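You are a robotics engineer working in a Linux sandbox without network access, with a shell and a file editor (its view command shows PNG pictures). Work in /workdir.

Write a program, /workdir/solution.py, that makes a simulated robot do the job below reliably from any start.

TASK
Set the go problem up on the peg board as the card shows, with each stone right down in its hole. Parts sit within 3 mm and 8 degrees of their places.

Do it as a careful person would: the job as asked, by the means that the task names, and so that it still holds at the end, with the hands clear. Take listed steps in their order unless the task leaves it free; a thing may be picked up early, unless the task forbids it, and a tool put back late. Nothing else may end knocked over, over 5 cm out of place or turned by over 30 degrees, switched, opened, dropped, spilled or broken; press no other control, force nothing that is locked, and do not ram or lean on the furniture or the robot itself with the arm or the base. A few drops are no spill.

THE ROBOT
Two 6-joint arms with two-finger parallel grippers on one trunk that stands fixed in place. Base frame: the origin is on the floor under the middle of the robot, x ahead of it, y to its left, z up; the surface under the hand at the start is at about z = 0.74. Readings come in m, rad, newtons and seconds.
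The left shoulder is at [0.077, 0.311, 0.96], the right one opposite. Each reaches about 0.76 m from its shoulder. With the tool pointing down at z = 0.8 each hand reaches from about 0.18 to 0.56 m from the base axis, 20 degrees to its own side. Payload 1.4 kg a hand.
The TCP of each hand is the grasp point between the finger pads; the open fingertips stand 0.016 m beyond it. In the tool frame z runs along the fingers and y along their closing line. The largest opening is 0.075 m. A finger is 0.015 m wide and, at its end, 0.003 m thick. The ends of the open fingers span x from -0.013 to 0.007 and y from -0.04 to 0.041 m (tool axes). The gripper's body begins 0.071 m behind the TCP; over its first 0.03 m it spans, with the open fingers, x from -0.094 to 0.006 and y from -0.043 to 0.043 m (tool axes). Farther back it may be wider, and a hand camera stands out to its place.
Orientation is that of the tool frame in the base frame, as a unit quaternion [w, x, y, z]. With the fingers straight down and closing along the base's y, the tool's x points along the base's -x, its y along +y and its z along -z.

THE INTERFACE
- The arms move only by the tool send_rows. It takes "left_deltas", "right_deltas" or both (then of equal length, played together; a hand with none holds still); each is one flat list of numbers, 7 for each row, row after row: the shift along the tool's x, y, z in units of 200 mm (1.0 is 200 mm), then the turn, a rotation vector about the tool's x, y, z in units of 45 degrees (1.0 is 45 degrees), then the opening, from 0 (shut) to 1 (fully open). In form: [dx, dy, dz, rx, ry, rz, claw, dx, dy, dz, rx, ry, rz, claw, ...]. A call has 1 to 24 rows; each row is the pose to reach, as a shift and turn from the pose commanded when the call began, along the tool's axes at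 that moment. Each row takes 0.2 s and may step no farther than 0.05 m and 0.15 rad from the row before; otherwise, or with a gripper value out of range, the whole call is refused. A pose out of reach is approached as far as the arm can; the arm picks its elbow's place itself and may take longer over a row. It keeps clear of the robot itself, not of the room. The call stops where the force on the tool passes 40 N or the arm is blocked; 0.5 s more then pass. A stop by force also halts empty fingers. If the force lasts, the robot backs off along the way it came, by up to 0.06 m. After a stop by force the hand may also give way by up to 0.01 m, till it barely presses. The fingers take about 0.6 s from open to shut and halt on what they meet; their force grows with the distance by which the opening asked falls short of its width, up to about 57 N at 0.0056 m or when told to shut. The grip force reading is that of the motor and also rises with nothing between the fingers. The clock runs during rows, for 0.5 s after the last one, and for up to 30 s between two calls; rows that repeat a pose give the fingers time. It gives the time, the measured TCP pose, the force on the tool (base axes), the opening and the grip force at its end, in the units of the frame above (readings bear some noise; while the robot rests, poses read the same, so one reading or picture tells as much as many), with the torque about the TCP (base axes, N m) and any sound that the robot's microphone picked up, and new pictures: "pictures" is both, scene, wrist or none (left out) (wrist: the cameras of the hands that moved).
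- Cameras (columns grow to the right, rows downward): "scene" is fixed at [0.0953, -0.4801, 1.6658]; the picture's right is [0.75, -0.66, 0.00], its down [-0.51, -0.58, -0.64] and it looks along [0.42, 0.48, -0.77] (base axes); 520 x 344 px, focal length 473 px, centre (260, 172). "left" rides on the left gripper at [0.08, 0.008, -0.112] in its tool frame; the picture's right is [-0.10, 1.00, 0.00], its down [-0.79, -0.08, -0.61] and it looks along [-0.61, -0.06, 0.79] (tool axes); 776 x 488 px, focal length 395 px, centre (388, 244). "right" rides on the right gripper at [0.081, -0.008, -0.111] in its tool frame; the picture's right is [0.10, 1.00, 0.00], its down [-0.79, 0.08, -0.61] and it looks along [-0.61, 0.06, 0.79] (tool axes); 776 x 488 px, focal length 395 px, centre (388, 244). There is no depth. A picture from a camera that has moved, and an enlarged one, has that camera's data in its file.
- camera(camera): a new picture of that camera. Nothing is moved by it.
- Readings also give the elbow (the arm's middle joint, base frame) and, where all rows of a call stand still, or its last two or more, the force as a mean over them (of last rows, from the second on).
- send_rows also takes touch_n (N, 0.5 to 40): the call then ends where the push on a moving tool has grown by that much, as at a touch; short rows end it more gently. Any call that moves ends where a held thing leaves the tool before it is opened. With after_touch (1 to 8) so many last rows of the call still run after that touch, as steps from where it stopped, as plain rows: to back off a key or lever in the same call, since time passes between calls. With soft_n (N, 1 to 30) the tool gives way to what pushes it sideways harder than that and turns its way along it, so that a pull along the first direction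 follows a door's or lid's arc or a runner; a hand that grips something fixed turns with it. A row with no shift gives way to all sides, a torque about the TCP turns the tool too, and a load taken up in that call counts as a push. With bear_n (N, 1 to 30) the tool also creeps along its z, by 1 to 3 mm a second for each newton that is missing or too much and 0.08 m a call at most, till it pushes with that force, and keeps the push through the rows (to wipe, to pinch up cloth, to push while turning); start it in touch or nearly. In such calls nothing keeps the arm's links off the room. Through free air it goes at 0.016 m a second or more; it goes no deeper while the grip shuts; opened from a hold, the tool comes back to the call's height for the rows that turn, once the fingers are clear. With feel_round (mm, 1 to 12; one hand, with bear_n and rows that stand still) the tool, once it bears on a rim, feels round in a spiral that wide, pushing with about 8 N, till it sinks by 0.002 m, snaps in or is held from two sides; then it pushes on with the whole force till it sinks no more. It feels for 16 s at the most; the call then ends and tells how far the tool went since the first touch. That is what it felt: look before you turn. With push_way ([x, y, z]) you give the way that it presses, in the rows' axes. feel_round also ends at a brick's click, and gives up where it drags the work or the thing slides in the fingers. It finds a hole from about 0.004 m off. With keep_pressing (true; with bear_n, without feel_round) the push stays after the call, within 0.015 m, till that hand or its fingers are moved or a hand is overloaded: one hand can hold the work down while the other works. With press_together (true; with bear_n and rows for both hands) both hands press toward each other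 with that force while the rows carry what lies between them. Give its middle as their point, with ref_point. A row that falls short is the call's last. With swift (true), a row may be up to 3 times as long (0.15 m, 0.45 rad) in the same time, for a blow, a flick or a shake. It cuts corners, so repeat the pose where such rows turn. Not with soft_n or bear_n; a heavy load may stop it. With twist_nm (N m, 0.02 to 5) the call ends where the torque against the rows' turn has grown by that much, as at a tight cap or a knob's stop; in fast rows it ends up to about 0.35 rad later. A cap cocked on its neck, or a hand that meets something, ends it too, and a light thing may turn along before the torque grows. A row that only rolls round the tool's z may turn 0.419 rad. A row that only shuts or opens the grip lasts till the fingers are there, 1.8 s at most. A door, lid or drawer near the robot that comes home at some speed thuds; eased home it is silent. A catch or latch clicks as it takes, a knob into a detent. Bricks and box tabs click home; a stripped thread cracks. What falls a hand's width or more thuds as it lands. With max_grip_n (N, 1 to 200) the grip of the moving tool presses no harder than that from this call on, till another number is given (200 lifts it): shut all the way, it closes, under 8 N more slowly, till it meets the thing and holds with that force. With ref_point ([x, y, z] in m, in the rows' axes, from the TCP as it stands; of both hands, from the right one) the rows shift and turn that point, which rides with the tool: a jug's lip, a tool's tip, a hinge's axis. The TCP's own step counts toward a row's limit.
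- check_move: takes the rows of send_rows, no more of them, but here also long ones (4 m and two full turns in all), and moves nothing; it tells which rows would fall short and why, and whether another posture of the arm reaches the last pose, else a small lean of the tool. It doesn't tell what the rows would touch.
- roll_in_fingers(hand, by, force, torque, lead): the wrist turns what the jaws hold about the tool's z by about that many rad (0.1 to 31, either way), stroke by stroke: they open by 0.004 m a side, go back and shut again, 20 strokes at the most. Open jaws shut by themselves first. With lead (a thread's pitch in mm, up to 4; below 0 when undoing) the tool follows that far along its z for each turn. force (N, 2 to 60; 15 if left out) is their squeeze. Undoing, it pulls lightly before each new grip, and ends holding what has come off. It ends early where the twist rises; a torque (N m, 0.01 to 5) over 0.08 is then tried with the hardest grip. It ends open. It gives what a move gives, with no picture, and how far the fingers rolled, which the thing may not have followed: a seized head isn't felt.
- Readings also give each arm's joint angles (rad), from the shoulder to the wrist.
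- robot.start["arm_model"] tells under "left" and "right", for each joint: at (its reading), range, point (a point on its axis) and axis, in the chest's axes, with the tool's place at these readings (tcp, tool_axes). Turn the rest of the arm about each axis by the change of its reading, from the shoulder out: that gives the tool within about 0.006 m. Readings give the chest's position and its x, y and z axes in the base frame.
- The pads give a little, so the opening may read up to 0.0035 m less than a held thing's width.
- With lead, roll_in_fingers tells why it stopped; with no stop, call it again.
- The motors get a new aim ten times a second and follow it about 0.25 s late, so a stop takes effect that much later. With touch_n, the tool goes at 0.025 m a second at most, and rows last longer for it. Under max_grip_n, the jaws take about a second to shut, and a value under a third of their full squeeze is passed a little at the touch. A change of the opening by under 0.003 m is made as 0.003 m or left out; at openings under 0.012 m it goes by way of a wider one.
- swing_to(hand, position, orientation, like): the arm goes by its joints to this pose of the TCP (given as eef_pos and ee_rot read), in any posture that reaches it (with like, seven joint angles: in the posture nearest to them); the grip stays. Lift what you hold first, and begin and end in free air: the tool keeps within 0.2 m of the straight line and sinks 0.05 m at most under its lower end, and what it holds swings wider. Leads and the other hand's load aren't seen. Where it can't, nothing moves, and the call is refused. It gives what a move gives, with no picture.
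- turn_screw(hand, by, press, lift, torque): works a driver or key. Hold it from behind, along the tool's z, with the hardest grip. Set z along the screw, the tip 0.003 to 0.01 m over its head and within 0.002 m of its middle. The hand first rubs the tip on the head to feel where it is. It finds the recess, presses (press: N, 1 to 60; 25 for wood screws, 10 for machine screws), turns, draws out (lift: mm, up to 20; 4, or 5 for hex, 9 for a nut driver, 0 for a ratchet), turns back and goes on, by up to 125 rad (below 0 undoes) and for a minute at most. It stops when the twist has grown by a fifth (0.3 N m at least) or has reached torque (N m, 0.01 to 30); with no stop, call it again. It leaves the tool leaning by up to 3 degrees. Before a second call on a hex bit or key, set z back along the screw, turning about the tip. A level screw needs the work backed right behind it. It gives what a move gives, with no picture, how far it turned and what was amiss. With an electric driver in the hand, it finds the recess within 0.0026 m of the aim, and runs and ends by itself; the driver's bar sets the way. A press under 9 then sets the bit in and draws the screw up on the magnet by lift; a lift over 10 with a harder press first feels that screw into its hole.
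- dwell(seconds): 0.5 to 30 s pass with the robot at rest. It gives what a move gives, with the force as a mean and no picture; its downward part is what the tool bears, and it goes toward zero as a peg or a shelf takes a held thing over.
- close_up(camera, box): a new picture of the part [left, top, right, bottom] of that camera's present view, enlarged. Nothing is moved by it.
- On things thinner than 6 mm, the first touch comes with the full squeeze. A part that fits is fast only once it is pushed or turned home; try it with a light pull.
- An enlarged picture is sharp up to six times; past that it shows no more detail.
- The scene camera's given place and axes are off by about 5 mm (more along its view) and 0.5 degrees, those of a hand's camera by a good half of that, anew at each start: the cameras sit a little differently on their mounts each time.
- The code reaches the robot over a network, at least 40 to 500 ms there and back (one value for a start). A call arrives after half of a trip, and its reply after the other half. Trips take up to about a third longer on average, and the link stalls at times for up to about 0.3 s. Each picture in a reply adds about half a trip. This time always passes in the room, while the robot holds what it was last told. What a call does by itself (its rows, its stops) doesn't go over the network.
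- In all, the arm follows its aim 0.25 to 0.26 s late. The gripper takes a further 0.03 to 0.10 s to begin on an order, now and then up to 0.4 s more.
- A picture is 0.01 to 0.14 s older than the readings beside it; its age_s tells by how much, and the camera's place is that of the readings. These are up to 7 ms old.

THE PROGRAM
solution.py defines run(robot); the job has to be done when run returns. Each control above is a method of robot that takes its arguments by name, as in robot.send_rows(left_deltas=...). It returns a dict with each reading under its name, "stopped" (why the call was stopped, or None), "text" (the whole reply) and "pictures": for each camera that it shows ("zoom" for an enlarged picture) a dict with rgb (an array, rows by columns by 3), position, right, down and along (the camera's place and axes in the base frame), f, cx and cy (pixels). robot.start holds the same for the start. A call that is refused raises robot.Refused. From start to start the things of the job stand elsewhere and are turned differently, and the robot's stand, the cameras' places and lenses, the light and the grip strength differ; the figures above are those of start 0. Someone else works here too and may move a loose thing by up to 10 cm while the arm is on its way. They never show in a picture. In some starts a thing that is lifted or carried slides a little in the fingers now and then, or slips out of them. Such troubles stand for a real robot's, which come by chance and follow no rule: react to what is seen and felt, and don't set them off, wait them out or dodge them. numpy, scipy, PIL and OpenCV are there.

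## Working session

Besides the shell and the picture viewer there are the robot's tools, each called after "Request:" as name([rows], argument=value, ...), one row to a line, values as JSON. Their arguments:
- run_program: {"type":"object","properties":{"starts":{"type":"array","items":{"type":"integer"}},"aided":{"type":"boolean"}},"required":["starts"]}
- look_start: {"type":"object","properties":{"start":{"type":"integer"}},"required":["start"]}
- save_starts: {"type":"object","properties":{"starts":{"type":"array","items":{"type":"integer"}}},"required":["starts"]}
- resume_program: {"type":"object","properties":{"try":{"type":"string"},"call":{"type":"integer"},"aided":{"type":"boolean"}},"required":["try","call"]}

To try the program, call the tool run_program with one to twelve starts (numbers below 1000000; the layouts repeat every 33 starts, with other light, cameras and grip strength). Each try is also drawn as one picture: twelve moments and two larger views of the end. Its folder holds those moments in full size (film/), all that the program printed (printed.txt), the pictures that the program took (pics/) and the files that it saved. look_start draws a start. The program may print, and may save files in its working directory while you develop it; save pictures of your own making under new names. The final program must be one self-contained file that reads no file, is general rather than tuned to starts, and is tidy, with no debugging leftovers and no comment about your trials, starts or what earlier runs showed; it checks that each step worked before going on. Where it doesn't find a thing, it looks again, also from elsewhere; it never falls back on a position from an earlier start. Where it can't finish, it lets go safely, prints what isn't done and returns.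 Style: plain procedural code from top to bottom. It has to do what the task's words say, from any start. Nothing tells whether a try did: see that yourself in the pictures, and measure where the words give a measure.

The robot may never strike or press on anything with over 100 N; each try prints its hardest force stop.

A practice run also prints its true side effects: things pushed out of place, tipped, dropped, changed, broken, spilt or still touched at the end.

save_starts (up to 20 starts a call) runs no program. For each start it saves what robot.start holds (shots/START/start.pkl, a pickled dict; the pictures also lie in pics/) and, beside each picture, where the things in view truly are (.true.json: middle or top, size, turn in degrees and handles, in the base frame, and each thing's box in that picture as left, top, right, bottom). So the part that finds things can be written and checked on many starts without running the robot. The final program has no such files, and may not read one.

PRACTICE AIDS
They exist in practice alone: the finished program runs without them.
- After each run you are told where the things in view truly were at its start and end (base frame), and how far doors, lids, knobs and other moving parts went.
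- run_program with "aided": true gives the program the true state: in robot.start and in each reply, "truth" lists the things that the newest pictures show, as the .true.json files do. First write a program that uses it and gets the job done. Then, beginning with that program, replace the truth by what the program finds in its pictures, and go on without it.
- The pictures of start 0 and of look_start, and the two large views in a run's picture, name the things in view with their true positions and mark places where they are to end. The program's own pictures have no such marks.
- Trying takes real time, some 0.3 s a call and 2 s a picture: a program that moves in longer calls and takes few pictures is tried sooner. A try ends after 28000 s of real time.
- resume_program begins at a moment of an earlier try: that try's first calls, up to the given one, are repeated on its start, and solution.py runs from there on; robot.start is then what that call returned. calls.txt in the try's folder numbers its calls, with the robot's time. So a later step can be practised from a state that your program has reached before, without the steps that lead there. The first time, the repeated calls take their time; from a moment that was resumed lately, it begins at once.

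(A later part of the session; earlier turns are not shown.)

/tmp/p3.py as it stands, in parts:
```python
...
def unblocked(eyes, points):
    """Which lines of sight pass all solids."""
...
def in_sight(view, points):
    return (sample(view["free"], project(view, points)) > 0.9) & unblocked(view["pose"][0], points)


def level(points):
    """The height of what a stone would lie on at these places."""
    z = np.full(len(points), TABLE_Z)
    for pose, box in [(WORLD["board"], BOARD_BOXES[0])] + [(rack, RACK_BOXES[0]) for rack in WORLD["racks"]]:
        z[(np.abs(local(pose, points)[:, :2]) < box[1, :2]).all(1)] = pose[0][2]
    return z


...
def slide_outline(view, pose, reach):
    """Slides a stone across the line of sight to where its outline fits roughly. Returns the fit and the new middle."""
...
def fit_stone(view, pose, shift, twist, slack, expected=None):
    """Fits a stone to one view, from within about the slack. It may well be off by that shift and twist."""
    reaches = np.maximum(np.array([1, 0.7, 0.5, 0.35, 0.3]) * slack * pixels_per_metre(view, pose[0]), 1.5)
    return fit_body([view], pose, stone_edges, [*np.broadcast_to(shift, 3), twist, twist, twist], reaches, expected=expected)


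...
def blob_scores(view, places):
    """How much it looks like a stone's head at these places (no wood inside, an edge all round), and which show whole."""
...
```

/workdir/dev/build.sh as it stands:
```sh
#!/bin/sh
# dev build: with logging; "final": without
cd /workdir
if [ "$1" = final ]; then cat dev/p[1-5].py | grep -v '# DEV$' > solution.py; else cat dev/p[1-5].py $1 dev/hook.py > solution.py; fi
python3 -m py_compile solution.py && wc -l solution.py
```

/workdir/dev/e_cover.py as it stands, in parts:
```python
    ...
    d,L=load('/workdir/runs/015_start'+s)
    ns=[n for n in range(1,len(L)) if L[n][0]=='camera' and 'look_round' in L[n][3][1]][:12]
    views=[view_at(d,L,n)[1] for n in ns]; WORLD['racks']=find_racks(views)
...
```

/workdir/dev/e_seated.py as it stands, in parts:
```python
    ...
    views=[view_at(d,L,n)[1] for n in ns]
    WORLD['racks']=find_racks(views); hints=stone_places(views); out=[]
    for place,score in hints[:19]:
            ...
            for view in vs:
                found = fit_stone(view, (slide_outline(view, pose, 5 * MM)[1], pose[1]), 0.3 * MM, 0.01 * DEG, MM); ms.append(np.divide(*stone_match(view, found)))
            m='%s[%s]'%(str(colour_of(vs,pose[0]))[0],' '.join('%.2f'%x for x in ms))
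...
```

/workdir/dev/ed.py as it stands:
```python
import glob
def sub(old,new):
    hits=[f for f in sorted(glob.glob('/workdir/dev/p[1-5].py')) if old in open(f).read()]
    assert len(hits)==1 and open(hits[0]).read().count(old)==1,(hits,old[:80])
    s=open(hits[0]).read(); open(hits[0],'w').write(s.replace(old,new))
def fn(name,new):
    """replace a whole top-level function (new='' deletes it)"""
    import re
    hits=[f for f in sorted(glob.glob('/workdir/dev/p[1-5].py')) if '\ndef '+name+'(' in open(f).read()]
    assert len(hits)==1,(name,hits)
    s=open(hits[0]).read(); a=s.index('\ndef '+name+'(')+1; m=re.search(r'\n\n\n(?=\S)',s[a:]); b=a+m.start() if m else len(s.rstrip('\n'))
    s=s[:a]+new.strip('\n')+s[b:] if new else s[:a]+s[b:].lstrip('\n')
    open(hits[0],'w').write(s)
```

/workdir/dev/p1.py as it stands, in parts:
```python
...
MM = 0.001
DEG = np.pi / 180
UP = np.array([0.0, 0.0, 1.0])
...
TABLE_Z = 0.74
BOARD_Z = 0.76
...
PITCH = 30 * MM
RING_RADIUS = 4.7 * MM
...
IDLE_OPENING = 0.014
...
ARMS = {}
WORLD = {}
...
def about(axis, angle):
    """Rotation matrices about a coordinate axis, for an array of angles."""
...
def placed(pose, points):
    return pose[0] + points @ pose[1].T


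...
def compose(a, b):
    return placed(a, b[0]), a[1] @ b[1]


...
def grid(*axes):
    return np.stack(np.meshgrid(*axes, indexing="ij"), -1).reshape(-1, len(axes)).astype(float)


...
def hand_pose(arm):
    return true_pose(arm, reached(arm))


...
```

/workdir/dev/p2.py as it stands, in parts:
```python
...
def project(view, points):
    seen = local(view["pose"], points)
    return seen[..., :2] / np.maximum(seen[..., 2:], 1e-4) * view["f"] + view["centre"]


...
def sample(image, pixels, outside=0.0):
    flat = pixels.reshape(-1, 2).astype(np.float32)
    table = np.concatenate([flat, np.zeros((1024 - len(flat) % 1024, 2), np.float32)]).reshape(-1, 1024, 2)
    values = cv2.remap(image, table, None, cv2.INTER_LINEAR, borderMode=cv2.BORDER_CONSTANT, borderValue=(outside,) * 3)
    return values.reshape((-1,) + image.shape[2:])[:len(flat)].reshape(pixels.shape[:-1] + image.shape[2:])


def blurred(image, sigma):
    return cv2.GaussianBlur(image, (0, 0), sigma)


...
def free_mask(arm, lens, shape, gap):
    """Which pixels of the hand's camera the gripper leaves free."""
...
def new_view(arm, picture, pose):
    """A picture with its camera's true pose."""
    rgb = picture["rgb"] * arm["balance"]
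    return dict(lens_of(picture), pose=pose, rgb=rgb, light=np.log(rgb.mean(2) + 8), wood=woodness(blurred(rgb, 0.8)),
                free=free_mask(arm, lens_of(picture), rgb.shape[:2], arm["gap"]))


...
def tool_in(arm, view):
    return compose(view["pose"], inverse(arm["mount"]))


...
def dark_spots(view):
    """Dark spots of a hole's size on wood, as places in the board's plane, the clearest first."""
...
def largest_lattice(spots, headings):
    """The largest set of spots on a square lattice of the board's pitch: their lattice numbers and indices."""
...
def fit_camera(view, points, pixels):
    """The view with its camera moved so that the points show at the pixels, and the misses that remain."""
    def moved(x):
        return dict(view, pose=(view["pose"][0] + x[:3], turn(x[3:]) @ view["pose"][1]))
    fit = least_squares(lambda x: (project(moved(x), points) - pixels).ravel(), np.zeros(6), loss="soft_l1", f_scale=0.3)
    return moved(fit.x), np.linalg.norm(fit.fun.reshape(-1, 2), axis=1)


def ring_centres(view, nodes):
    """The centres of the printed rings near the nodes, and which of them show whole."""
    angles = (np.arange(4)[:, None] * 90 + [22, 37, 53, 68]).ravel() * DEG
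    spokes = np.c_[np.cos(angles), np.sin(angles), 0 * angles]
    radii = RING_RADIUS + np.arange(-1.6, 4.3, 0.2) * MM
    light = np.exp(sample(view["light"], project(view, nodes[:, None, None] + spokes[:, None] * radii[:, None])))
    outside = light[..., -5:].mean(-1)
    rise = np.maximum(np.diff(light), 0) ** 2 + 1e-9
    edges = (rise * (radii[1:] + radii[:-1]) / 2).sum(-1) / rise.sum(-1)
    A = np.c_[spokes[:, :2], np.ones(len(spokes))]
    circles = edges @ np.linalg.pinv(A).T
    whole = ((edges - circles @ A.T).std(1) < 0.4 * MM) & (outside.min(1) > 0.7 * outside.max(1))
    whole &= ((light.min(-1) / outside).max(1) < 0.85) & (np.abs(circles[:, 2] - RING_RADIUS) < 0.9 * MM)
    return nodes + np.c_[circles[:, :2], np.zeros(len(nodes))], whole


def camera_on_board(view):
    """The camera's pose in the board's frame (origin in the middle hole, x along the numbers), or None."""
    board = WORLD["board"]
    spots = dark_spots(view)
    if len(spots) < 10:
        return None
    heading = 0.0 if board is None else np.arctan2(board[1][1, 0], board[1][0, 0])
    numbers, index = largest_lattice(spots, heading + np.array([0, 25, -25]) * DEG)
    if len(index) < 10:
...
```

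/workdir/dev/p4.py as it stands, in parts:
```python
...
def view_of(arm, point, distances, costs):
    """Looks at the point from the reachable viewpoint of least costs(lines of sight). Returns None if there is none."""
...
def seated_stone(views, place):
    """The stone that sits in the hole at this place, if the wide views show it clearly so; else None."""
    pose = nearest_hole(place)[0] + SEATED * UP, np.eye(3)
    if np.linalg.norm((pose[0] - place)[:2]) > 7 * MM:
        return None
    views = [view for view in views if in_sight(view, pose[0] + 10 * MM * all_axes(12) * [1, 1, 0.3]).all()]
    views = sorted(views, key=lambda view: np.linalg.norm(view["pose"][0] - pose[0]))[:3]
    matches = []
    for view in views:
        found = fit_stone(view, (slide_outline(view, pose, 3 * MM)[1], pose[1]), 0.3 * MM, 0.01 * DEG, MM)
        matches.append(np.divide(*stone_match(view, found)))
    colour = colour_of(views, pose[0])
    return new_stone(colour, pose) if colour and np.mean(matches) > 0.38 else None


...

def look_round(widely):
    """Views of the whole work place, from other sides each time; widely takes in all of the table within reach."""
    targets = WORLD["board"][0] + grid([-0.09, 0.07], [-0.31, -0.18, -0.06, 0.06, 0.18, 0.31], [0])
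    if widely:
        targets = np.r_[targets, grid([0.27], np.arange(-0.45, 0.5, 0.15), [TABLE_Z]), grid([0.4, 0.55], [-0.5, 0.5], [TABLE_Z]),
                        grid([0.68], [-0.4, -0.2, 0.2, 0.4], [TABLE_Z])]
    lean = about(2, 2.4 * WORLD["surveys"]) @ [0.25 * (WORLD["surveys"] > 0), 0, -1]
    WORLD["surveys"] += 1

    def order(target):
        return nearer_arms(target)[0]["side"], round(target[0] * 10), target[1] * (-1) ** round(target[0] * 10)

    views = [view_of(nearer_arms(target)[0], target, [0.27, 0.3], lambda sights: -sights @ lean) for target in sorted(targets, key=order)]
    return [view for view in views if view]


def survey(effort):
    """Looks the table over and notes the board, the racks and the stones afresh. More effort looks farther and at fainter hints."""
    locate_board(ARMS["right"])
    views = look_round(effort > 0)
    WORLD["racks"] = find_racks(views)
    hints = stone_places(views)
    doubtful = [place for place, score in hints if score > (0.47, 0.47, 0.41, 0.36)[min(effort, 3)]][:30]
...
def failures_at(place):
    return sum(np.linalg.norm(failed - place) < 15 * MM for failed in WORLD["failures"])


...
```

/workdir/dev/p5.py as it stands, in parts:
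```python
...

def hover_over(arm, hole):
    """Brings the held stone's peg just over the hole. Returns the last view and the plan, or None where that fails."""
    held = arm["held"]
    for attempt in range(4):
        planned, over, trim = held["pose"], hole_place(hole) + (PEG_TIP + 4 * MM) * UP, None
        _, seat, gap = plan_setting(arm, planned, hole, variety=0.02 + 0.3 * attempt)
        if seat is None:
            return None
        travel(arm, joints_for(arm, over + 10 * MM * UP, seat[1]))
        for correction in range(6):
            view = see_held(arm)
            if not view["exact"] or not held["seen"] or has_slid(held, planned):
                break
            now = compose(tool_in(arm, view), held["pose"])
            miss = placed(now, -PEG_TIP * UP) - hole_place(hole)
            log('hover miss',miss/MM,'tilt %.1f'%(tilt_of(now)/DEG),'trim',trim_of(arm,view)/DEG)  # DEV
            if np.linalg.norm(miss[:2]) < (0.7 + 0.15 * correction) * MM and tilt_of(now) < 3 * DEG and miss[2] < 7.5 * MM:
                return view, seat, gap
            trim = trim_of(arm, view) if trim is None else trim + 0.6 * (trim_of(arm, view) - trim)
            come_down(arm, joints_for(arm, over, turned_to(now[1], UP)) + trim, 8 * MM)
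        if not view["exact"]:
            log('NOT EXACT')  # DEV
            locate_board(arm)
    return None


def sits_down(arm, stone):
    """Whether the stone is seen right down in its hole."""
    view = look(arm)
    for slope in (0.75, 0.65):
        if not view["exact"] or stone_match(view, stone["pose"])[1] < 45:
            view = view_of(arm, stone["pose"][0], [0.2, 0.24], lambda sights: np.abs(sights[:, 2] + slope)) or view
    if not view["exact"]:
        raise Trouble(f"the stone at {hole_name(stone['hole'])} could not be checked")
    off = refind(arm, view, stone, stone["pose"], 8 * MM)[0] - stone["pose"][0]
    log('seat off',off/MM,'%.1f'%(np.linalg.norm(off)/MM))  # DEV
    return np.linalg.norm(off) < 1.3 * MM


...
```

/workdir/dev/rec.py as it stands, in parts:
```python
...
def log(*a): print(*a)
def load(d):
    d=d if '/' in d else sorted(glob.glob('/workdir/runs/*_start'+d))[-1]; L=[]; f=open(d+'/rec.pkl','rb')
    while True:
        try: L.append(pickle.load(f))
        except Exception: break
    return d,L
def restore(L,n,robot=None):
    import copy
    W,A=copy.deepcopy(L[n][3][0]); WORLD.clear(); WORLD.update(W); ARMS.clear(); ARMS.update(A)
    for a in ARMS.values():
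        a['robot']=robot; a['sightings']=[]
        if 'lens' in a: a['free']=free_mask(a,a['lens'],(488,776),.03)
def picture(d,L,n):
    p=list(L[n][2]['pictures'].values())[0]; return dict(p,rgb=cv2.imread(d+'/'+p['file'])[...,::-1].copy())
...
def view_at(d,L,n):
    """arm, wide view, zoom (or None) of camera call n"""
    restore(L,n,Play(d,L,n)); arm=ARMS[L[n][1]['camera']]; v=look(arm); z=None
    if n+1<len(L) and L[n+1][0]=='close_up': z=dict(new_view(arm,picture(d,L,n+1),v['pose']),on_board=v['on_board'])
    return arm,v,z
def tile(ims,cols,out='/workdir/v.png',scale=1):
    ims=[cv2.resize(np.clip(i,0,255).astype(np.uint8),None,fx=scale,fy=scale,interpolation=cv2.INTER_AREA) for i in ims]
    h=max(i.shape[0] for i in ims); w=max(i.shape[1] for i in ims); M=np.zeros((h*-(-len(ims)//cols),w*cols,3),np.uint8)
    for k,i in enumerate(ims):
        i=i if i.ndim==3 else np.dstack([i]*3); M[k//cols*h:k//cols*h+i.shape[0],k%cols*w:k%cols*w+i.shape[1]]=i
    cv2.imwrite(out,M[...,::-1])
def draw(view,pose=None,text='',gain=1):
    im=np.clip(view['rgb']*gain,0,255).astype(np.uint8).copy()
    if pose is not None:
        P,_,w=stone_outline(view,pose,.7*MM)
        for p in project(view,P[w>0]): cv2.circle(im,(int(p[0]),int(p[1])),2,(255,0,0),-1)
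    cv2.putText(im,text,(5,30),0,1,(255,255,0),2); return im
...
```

```bash
cd /workdir; cp -r dev/p[1-5].py /tmp/; mkdir -p dev/old015; cp dev/p[1-5].py dev/old015/; cat > /tmp/e1.py <<'E'
exec(open('/workdir/dev/ed.py').read())
fn('stone_places','''
def sight_quality(view, places):
    """How well the view shows these places, from 0 to 2: near and from above is best."""
    toward = view["pose"][0] - places
    quality = np.clip(toward[:, 2] / (toward ** 2).sum(1) - 1.6, 0, 2)
    quality[quality > 0] *= in_sight(view, places[quality > 0])
    return quality


def stone_places(views):
    """Where the views suggest a stone, and how clearly, the clearest first."""
    xs, ys = np.arange(0.18, 0.78, 2 * MM), np.arange(-0.62, 0.62, 2 * MM)
    places = grid(xs, ys, [0])
    floor = level(places)
    places[:, 2] = floor + np.where(floor > TABLE_Z, 8, 13) * MM
    sums, weights = np.zeros((2, len(xs), len(ys)), np.float32)
    for view in views:
        quality = sight_quality(view, places)
        scores, whole = np.zeros((2, len(places)), np.float32)
        scores[quality > 0], whole[quality > 0] = blob_scores(view, places[quality > 0])
        scores, weight = (scores * whole).reshape(sums.shape), (whole * quality).reshape(sums.shape)
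        sums += weight * blurred(cv2.dilate(scores, np.ones((3, 3))), 0.7)
        weights += weight
    scores = sums / (weights + 0.2)
    peaks = np.flatnonzero((scores == cv2.dilate(scores, np.ones((13, 13)))) & (scores > 0.3))
    return [(places[k], scores.flat[k]) for k in peaks[np.argsort(-scores.flat[peaks])]]
''')
fn('look_round','''
def look_round(widely):
    """Views that together show the whole work place, from other sides each time; widely takes in all of the table within reach."""
    near, far, aside = (0.26, 0.72, 0.56) if widely else (0.3, 0.66, 0.42)
    places = grid(np.arange(near, far + MM, 0.02), np.arange(-aside, aside + MM, 0.02) + WORLD["board"][0][1], [BOARD_Z + 5 * MM])
    places = places[unblocked(places + UP, places)]
    lean = about(2, 2.4 * WORLD["surveys"]) @ [0.25 * (WORLD["surveys"] > 0), 0, -1]
    WORLD["surveys"] += 1
    views, lack = [], np.full(len(places), 1.2)
    distances = np.linalg.norm(places[:, None] - places, axis=-1)
    for arm in list(ARMS.values())[::-1]:
        own = places[:, 1] * arm["side"] >= 0
        while (lack * own).max() > 0:
            k = ((distances < 0.07) @ lack * (own & (lack > 0))).argmax()
            view = view_of(arm, places[k], [0.27, 0.3], lambda sights: -sights @ lean)
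            lack[distances[k] < 0.045] = 0
            if view:
                views.append(view)
                lack = np.maximum(lack - sight_quality(view, places) * blob_scores(view, places)[1], 0)
    log('look_round',len(views))  # DEV
    return views
''')
sub('''    if np.linalg.norm((pose[0] - place)[:2]) > 7 * MM:
        return None
    views = [view''','''    if np.linalg.norm((pose[0] - place)[:2]) > 7 * MM or failures_at(pose[0]):
        return None
    views = [view''')
sub("found = fit_stone(view, (slide_outline(view, pose, 3 * MM)[1], pose[1])","found = fit_stone(view, (slide_outline(view, pose, 5 * MM)[1], pose[1])")
sub("if colour and np.mean(matches) > 0.38 else None","if colour and max(matches) > 0.39 else None")
E
python3 /tmp/e1.py
cat > dev/e_round.py <<'E'
exec(open('/workdir/dev/rec.py').read())
ims=[]
for s in sys.argv[1:]:
    d,L=load('/workdir/runs/015_start'+s)
    n=[n for n in range(1,len(L)) if L[n][0]=='camera' and 'look_round' in L[n][3][1]][0]
    arm,v0,_=view_at(d,L,n)
    def travel(arm,goal,opening=None): arm['aim']=goal; arm['read']=goal+arm['lag']; arm['gap']=IDLE_OPENING
    def look(arm): return dict(v0,pose=compose(hand_pose(arm),arm['mount']),free=free_mask(arm,arm['lens'],(488,776),IDLE_OPENING))
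    for wide in (0,1):
        t=time.time(); views=look_round(wide); print(time.time()-t)
        xs, ys = np.arange(0.18, 0.78, 3 * MM), np.arange(-0.62, 0.62, 3 * MM); places=grid(xs,ys,[0]); places[:,2]=level(places)+.01
        W=sum(sight_quality(v,places)*blob_scores(v,places)[1] for v in views)
        im=np.dstack([np.clip(W*60,0,255)]*3).reshape(len(xs),len(ys),3); im[...,0]+=60*(level(places)>TABLE_Z).reshape(len(xs),len(ys))
        ims.append(im[::-1,::-1])
    exec(open('/workdir/dev/p2.py').read())
tile(ims,2,scale=1.5)
E
python3 dev/e_round.py 107 110 117
```

```text
look_round 27
0.5253655910491943
look_round 41
0.9001755714416504
look_round 28
0.5631213188171387
look_round 47
1.1059720516204834
look_round 25
0.5013885498046875
look_round 49
1.0877790451049805
```

View /workdir/v.png

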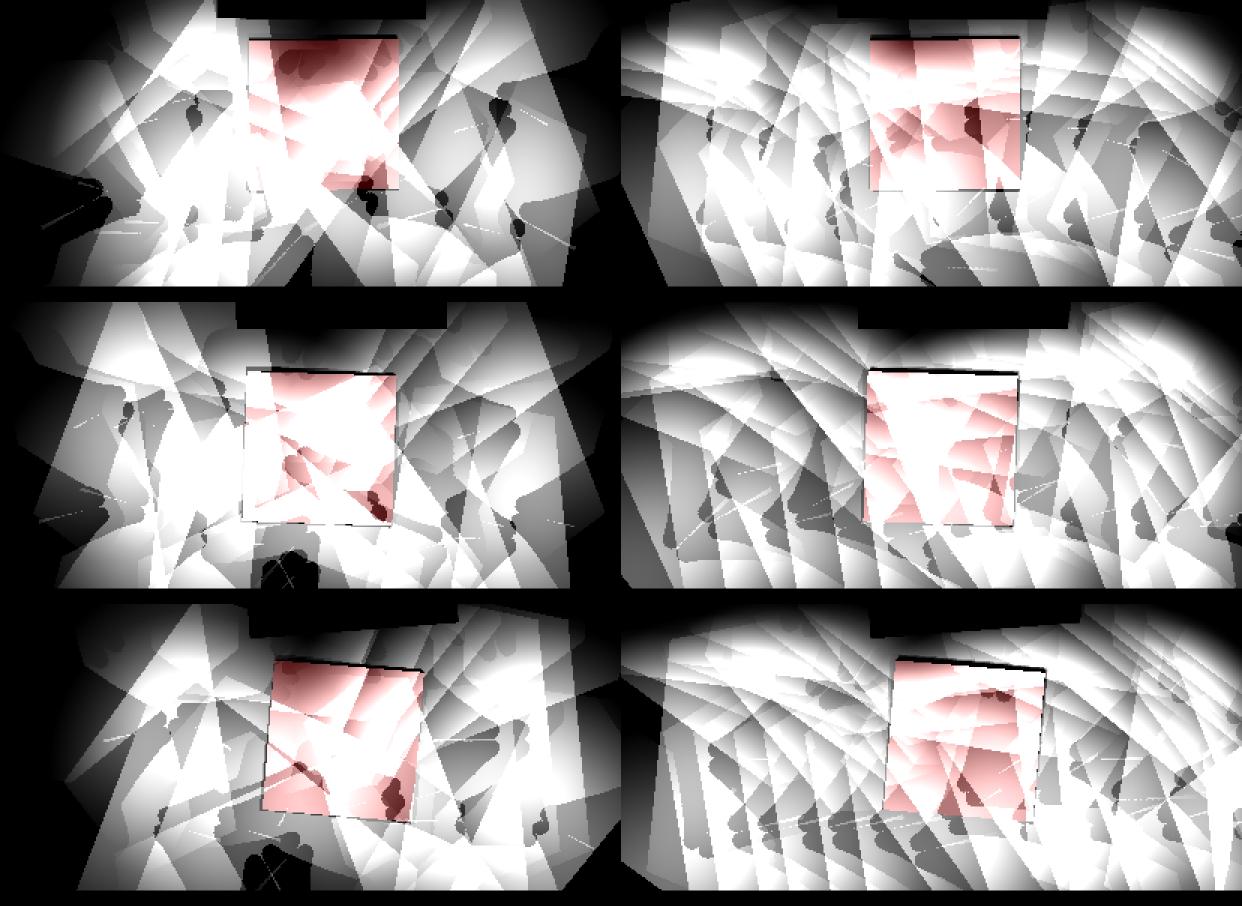

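```bash
cd /workdir; cat > /tmp/e1.py <<'E'
exec(open('/workdir/dev/ed.py').read())
sub("np.arange(near, far + MM, 0.02), np.arange(-aside, aside + MM, 0.02)","np.arange(near, far + MM, 0.015), np.arange(-aside, aside + MM, 0.015)")
sub("lack[distances[k] < 0.045] = 0","lack[distances[k] < 0.025] = 0")
sub("view = view_of(arm, places[k], [0.27, 0.3], lambda sights: -sights @ lean)","view = view_of(arm, places[k], [0.27, 0.3], lambda sights: -sights @ lean)")
sub("views, lack = [], np.full(len(places), 1.2)","views, lack = [], np.ones(len(places))")
E
python3 /tmp/e1.py; python3 dev/e_round.py 107 110 117
cat > /tmp/e2.py <<'E'
exec(open('/workdir/dev/rec.py').read())
d,L=load('/workdir/runs/015_start101')
n=459
while L[n][0]!='camera': n-=1
restore(L,n); arm=ARMS[L[n][1]['camera']]; view=new_view(arm,picture(d,L,n),compose(hand_pose(arm),arm['mount']))
spots=dark_spots(view); numbers,index=largest_lattice(spots,np.array([0,25,-25])*DEG)
nodes, spots = np.c_[numbers * PITCH, np.zeros(len(index))], np.c_[spots[index], np.full(len(index), BOARD_Z)]
seen,m = fit_camera(dict(view, pose=(view["pose"][0] - (spots - nodes).mean(0), view["pose"][1])), nodes, project(view, spots))
print(n,'miss',m.round(1)); c,w=ring_centres(seen,nodes); print(np.c_[numbers,(c-nodes)[:,:2]/MM,w].round(1).T)
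im=draw(view)
for p,q in zip(project(view,spots),project(seen,nodes)):
    cv2.circle(im,(int(p[0]),int(p[1])),3,(255,0,0),-1); cv2.circle(im,(int(q[0]),int(q[1])),2,(0,255,0),-1)
tile([im],1,out='/workdir/v2.png',scale=1.3)
E
python3 /tmp/e2.py
```

```text
look_round 35
0.9403941631317139
look_round 50
1.795076608657837
look_round 29
0.7628140449523926
look_round 46
1.626626968383789
look_round 30
0.7023036479949951
look_round 49
1.725778341293335
458 miss [ 1.   0.6  1.8  1.9  0.8  1.2  1.   6.8 10.5  1.8  0.4  3.4  1.6  2.6  2.1  1.4  1.4  2.3  4.1  5.4  0.5  1.7  2.8  0.9]
[[-4.  -4.  -4.  -4.  -3.  -3.  -3.  -3.  -2.  -2.  -2.  -1.  -1.  -1.  -1.   0.   0.   0.   0.   0.   1.   1.   1.   1. ]
 [-5.  -4.  -3.  -2.  -4.  -3.  -2.  -1.  -4.  -3.  -2.  -3.  -2.   0.   1.  -2.  -1.   0.   1.   7.  -1.   0.   1.   2. ]
 [-0.1  0.1 -0.3 -0.5 -0.2 -0.2 -0.7  0.2  0.4 -0.1 -0.2 -0.3  0.  -0.1 -0.2 -0.1  0.3  0.1 -0.3 -0.4  1.   0.3 -0.8 -0.2]
 [ 0.  -0.2  0.2  0.5  0.1 -0.2  0.4 -1.  -0.9 -0.2 -0.1  0.1 -0.   1.1  0.1 -0.1  0.5  1.3  0.3 -0.4 -0.   1.1  0.7  0.6]
 [ 0.   1.   1.   0.   0.   0.   0.   0.   0.   1.   1.   0.   1.   0.   0.   0.   1.   0.   0.   0.   0.   0.   0.   0. ]]
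```

View /workdir/v2.png

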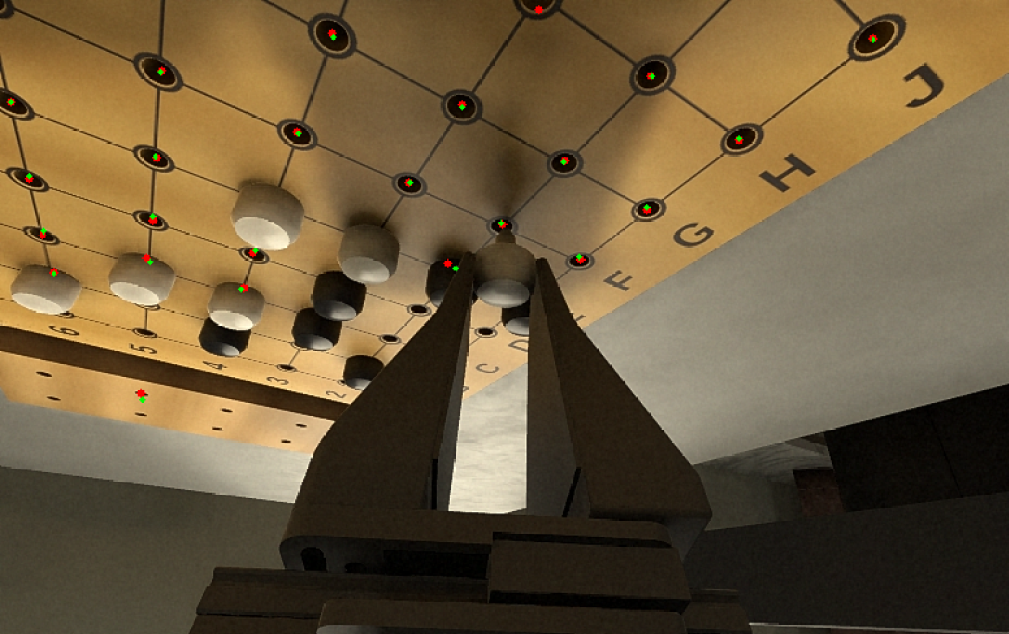

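```bash
cd /workdir; cat >> /tmp/e2.py <<'E'
def dbg(view,nodes):
    angles = (np.arange(4)[:, None] * 90 + [22, 37, 53, 68]).ravel() * DEG
    spokes = np.c_[np.cos(angles), np.sin(angles), 0 * angles]
    radii = RING_RADIUS + np.arange(-1.6, 4.3, 0.2) * MM
    light = np.exp(sample(view["light"], project(view, nodes[:, None, None] + spokes[:, None] * radii[:, None])))
    outside = light[..., -5:].mean(-1)
    rise = np.maximum(np.diff(light), 0) ** 2 + 1e-9
    edges = (rise * (radii[1:] + radii[:-1]) / 2).sum(-1) / rise.sum(-1)
    A = np.c_[spokes[:, :2], np.ones(len(spokes))]
    circles = edges @ np.linalg.pinv(A).T
    print(np.c_[project(view,nodes)*1.3,(edges - circles @ A.T).std(1)/MM,outside.min(1)/outside.max(1),(light.min(-1) / outside).max(1),(circles[:, 2] - RING_RADIUS)/MM].round(2))
    print(light[5,:3].round())
    print(light[9,:3].round())
dbg(seen,nodes)
E
python3 /tmp/e2.py | tail -38
```

```text
458 miss [ 1.   0.6  1.8  1.9  0.8  1.2  1.   6.8 10.5  1.8  0.4  3.4  1.6  2.6  2.1  1.4  1.4  2.3  4.1  5.4  0.5  1.7  2.8  0.9]
[[-4.  -4.  -4.  -4.  -3.  -3.  -3.  -3.  -2.  -2.  -2.  -1.  -1.  -1.  -1.   0.   0.   0.   0.   0.   1.   1.   1.   1. ]
 [-5.  -4.  -3.  -2.  -4.  -3.  -2.  -1.  -4.  -3.  -2.  -3.  -2.   0.   1.  -2.  -1.   0.   1.   7.  -1.   0.   1.   2. ]
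 [-0.1  0.1 -0.3 -0.5 -0.2 -0.2 -0.7  0.2  0.4 -0.1 -0.2 -0.3  0.  -0.1 -0.2 -0.1  0.3  0.1 -0.3 -0.4  1.   0.3 -0.8 -0.2]
 [ 0.  -0.2  0.2  0.5  0.1 -0.2  0.4 -1.  -0.9 -0.2 -0.1  0.1 -0.   1.1  0.1 -0.1  0.5  1.3  0.3 -0.4 -0.   1.1  0.7  0.6]
 [ 0.   1.   1.   0.   0.   0.   0.   0.   0.   1.   1.   0.   1.   0.   0.   0.   1.   0.   0.   0.   0.   0.   0.   0. ]]
[[873.07  40.11   0.42   0.01   1.    -0.37]
 [739.51 138.6    0.19   0.94   0.43  -0.77]
 [646.76 207.     0.24   0.91   0.52  -0.49]
 [578.58 257.28   0.65   0.81   0.98  -0.35]
 [651.33  75.99   0.39   0.64   0.48  -0.54]
 [563.86 162.     0.2    0.65   0.6   -0.8 ]
 [501.62 223.2    0.79   0.4    0.87  -0.33]
 [455.06 268.98   1.04   0.5    0.97   1.73]
 [538.18  -4.33   0.5    0.01   1.     0.58]
 [461.92 106.64   0.2    0.84   0.55  -0.69]
 [409.77 182.52   0.21   0.83   0.67  -0.6 ]
 [333.5   36.91   0.22   0.01   1.    -0.48]
 [298.25 133.13   0.3    0.75   0.54  -0.64]
 [255.17 250.7    0.47   0.4    1.    -0.06]
 [241.05 289.25   0.53   0.54   0.93   1.2 ]
 [159.97  71.88   0.17   0.69   0.45  -0.48]
 [155.41 156.24   0.28   0.93   0.37  -0.37]
 [152.13 216.84   0.51   0.77   1.    -0.32]
 [149.66 262.48   0.76   0.58   0.96   1.53]
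 [142.21 400.36   1.21   0.9    1.     1.63]
 [ 10.98 101.91   0.61   0.01   1.    -0.03]
 [ 29.65 176.59   0.56   0.01   1.    -0.31]
 [ 43.34 231.33   1.05   0.45   1.     0.68]
 [ 53.8  273.17   0.75   0.63   0.91   1.32]]
[[20. 56. 73. 61. 54. 49. 52. 58. 68. 76. 82. 80. 79. 79. 78. 77. 76. 75. 73. 73. 73. 73. 73. 72. 70. 68. 68. 69. 70. 71.]
 [19. 31. 61. 72. 52. 48. 46. 47. 54. 71. 78. 80. 77. 77. 77. 75. 73. 73. 74. 74. 73. 72. 71. 70. 69. 68. 67. 66. 65. 63.]
 [17. 36. 61. 82. 70. 57. 54. 53. 52. 60. 77. 81. 81. 79. 77. 76. 76. 75. 74. 72. 72. 72. 72. 72. 72. 72. 70. 70. 71. 69.]]
[[18. 20. 34. 92. 76. 57. 50. 46. 46. 54. 72. 88. 92. 91. 89. 89. 89. 90. 89. 90. 89. 88. 87. 86. 85. 86. 87. 87. 88. 89.]
 [18. 26. 44. 78. 73. 52. 44. 42. 43. 56. 72. 88. 88. 88. 89. 88. 87. 84. 85. 86. 86. 86. 85. 85. 85. 86. 87. 89. 89. 90.]
 [13. 25. 52. 82. 79. 58. 51. 50. 49. 55. 70. 84. 93. 92. 90. 87. 88. 88. 90. 91. 92. 92. 90. 89. 89. 89. 89. 89. 87. 86.]]
```

```bash
cd /workdir; cat > dev/e_pnp4.py <<'E'
exec(open('/workdir/dev/rec.py').read())
def log(*a): pass
src=open('/workdir/dev/p2.py').read(); a=src.index('def ring_centres'); b=src.index('def camera_on_board'); old=src[a:b]; new=old.replace('> 0.7 * outside','> 0.55 * outside')
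D=[];cnt=np.zeros((2,2),int)
for s in sys.argv[1:]:
    d,L=load('/workdir/runs/015_start'+s)
    for n in [n for n in range(1,len(L)) if L[n][0]=='camera' and 'hover_over' in L[n][3][1] or L[n][0]=='camera' and 'sits_down' in L[n][3][1]]:
        r=[]
        for code in (old,new):
            exec(code); arm,v,z=view_at(d,L,n); r.append(v)
        cnt[int(r[0]['exact']),int(r[1]['exact'])]+=1
        if r[0]['exact'] and r[1]['exact']: D.append(np.linalg.norm(placed(tool_in(arm,r[0]),.02*UP)-placed(tool_in(arm,r[1]),.02*UP))/MM)
print(cnt,np.percentile(D,[50,90,99,100]))
E
time python3 dev/e_pnp4.py 101 107 112 117
```

```text
[[  1   1]
 [  0 208]] [0.018 0.062 0.098 0.164]
real	1m4.099s
user	1m3.009s
sys	0m2.849s
```

```bash
cd /workdir; cat > /tmp/e1.py <<'E'
exec(open('/workdir/dev/ed.py').read())
sub('> 0.7 * outside','> 0.55 * outside')
E
python3 /tmp/e1.py; dev/build.sh; df -h /workdir | tail -1
```

```text
1793 solution.py
/dev/vda        252G  5.7G   76G   7% /
```

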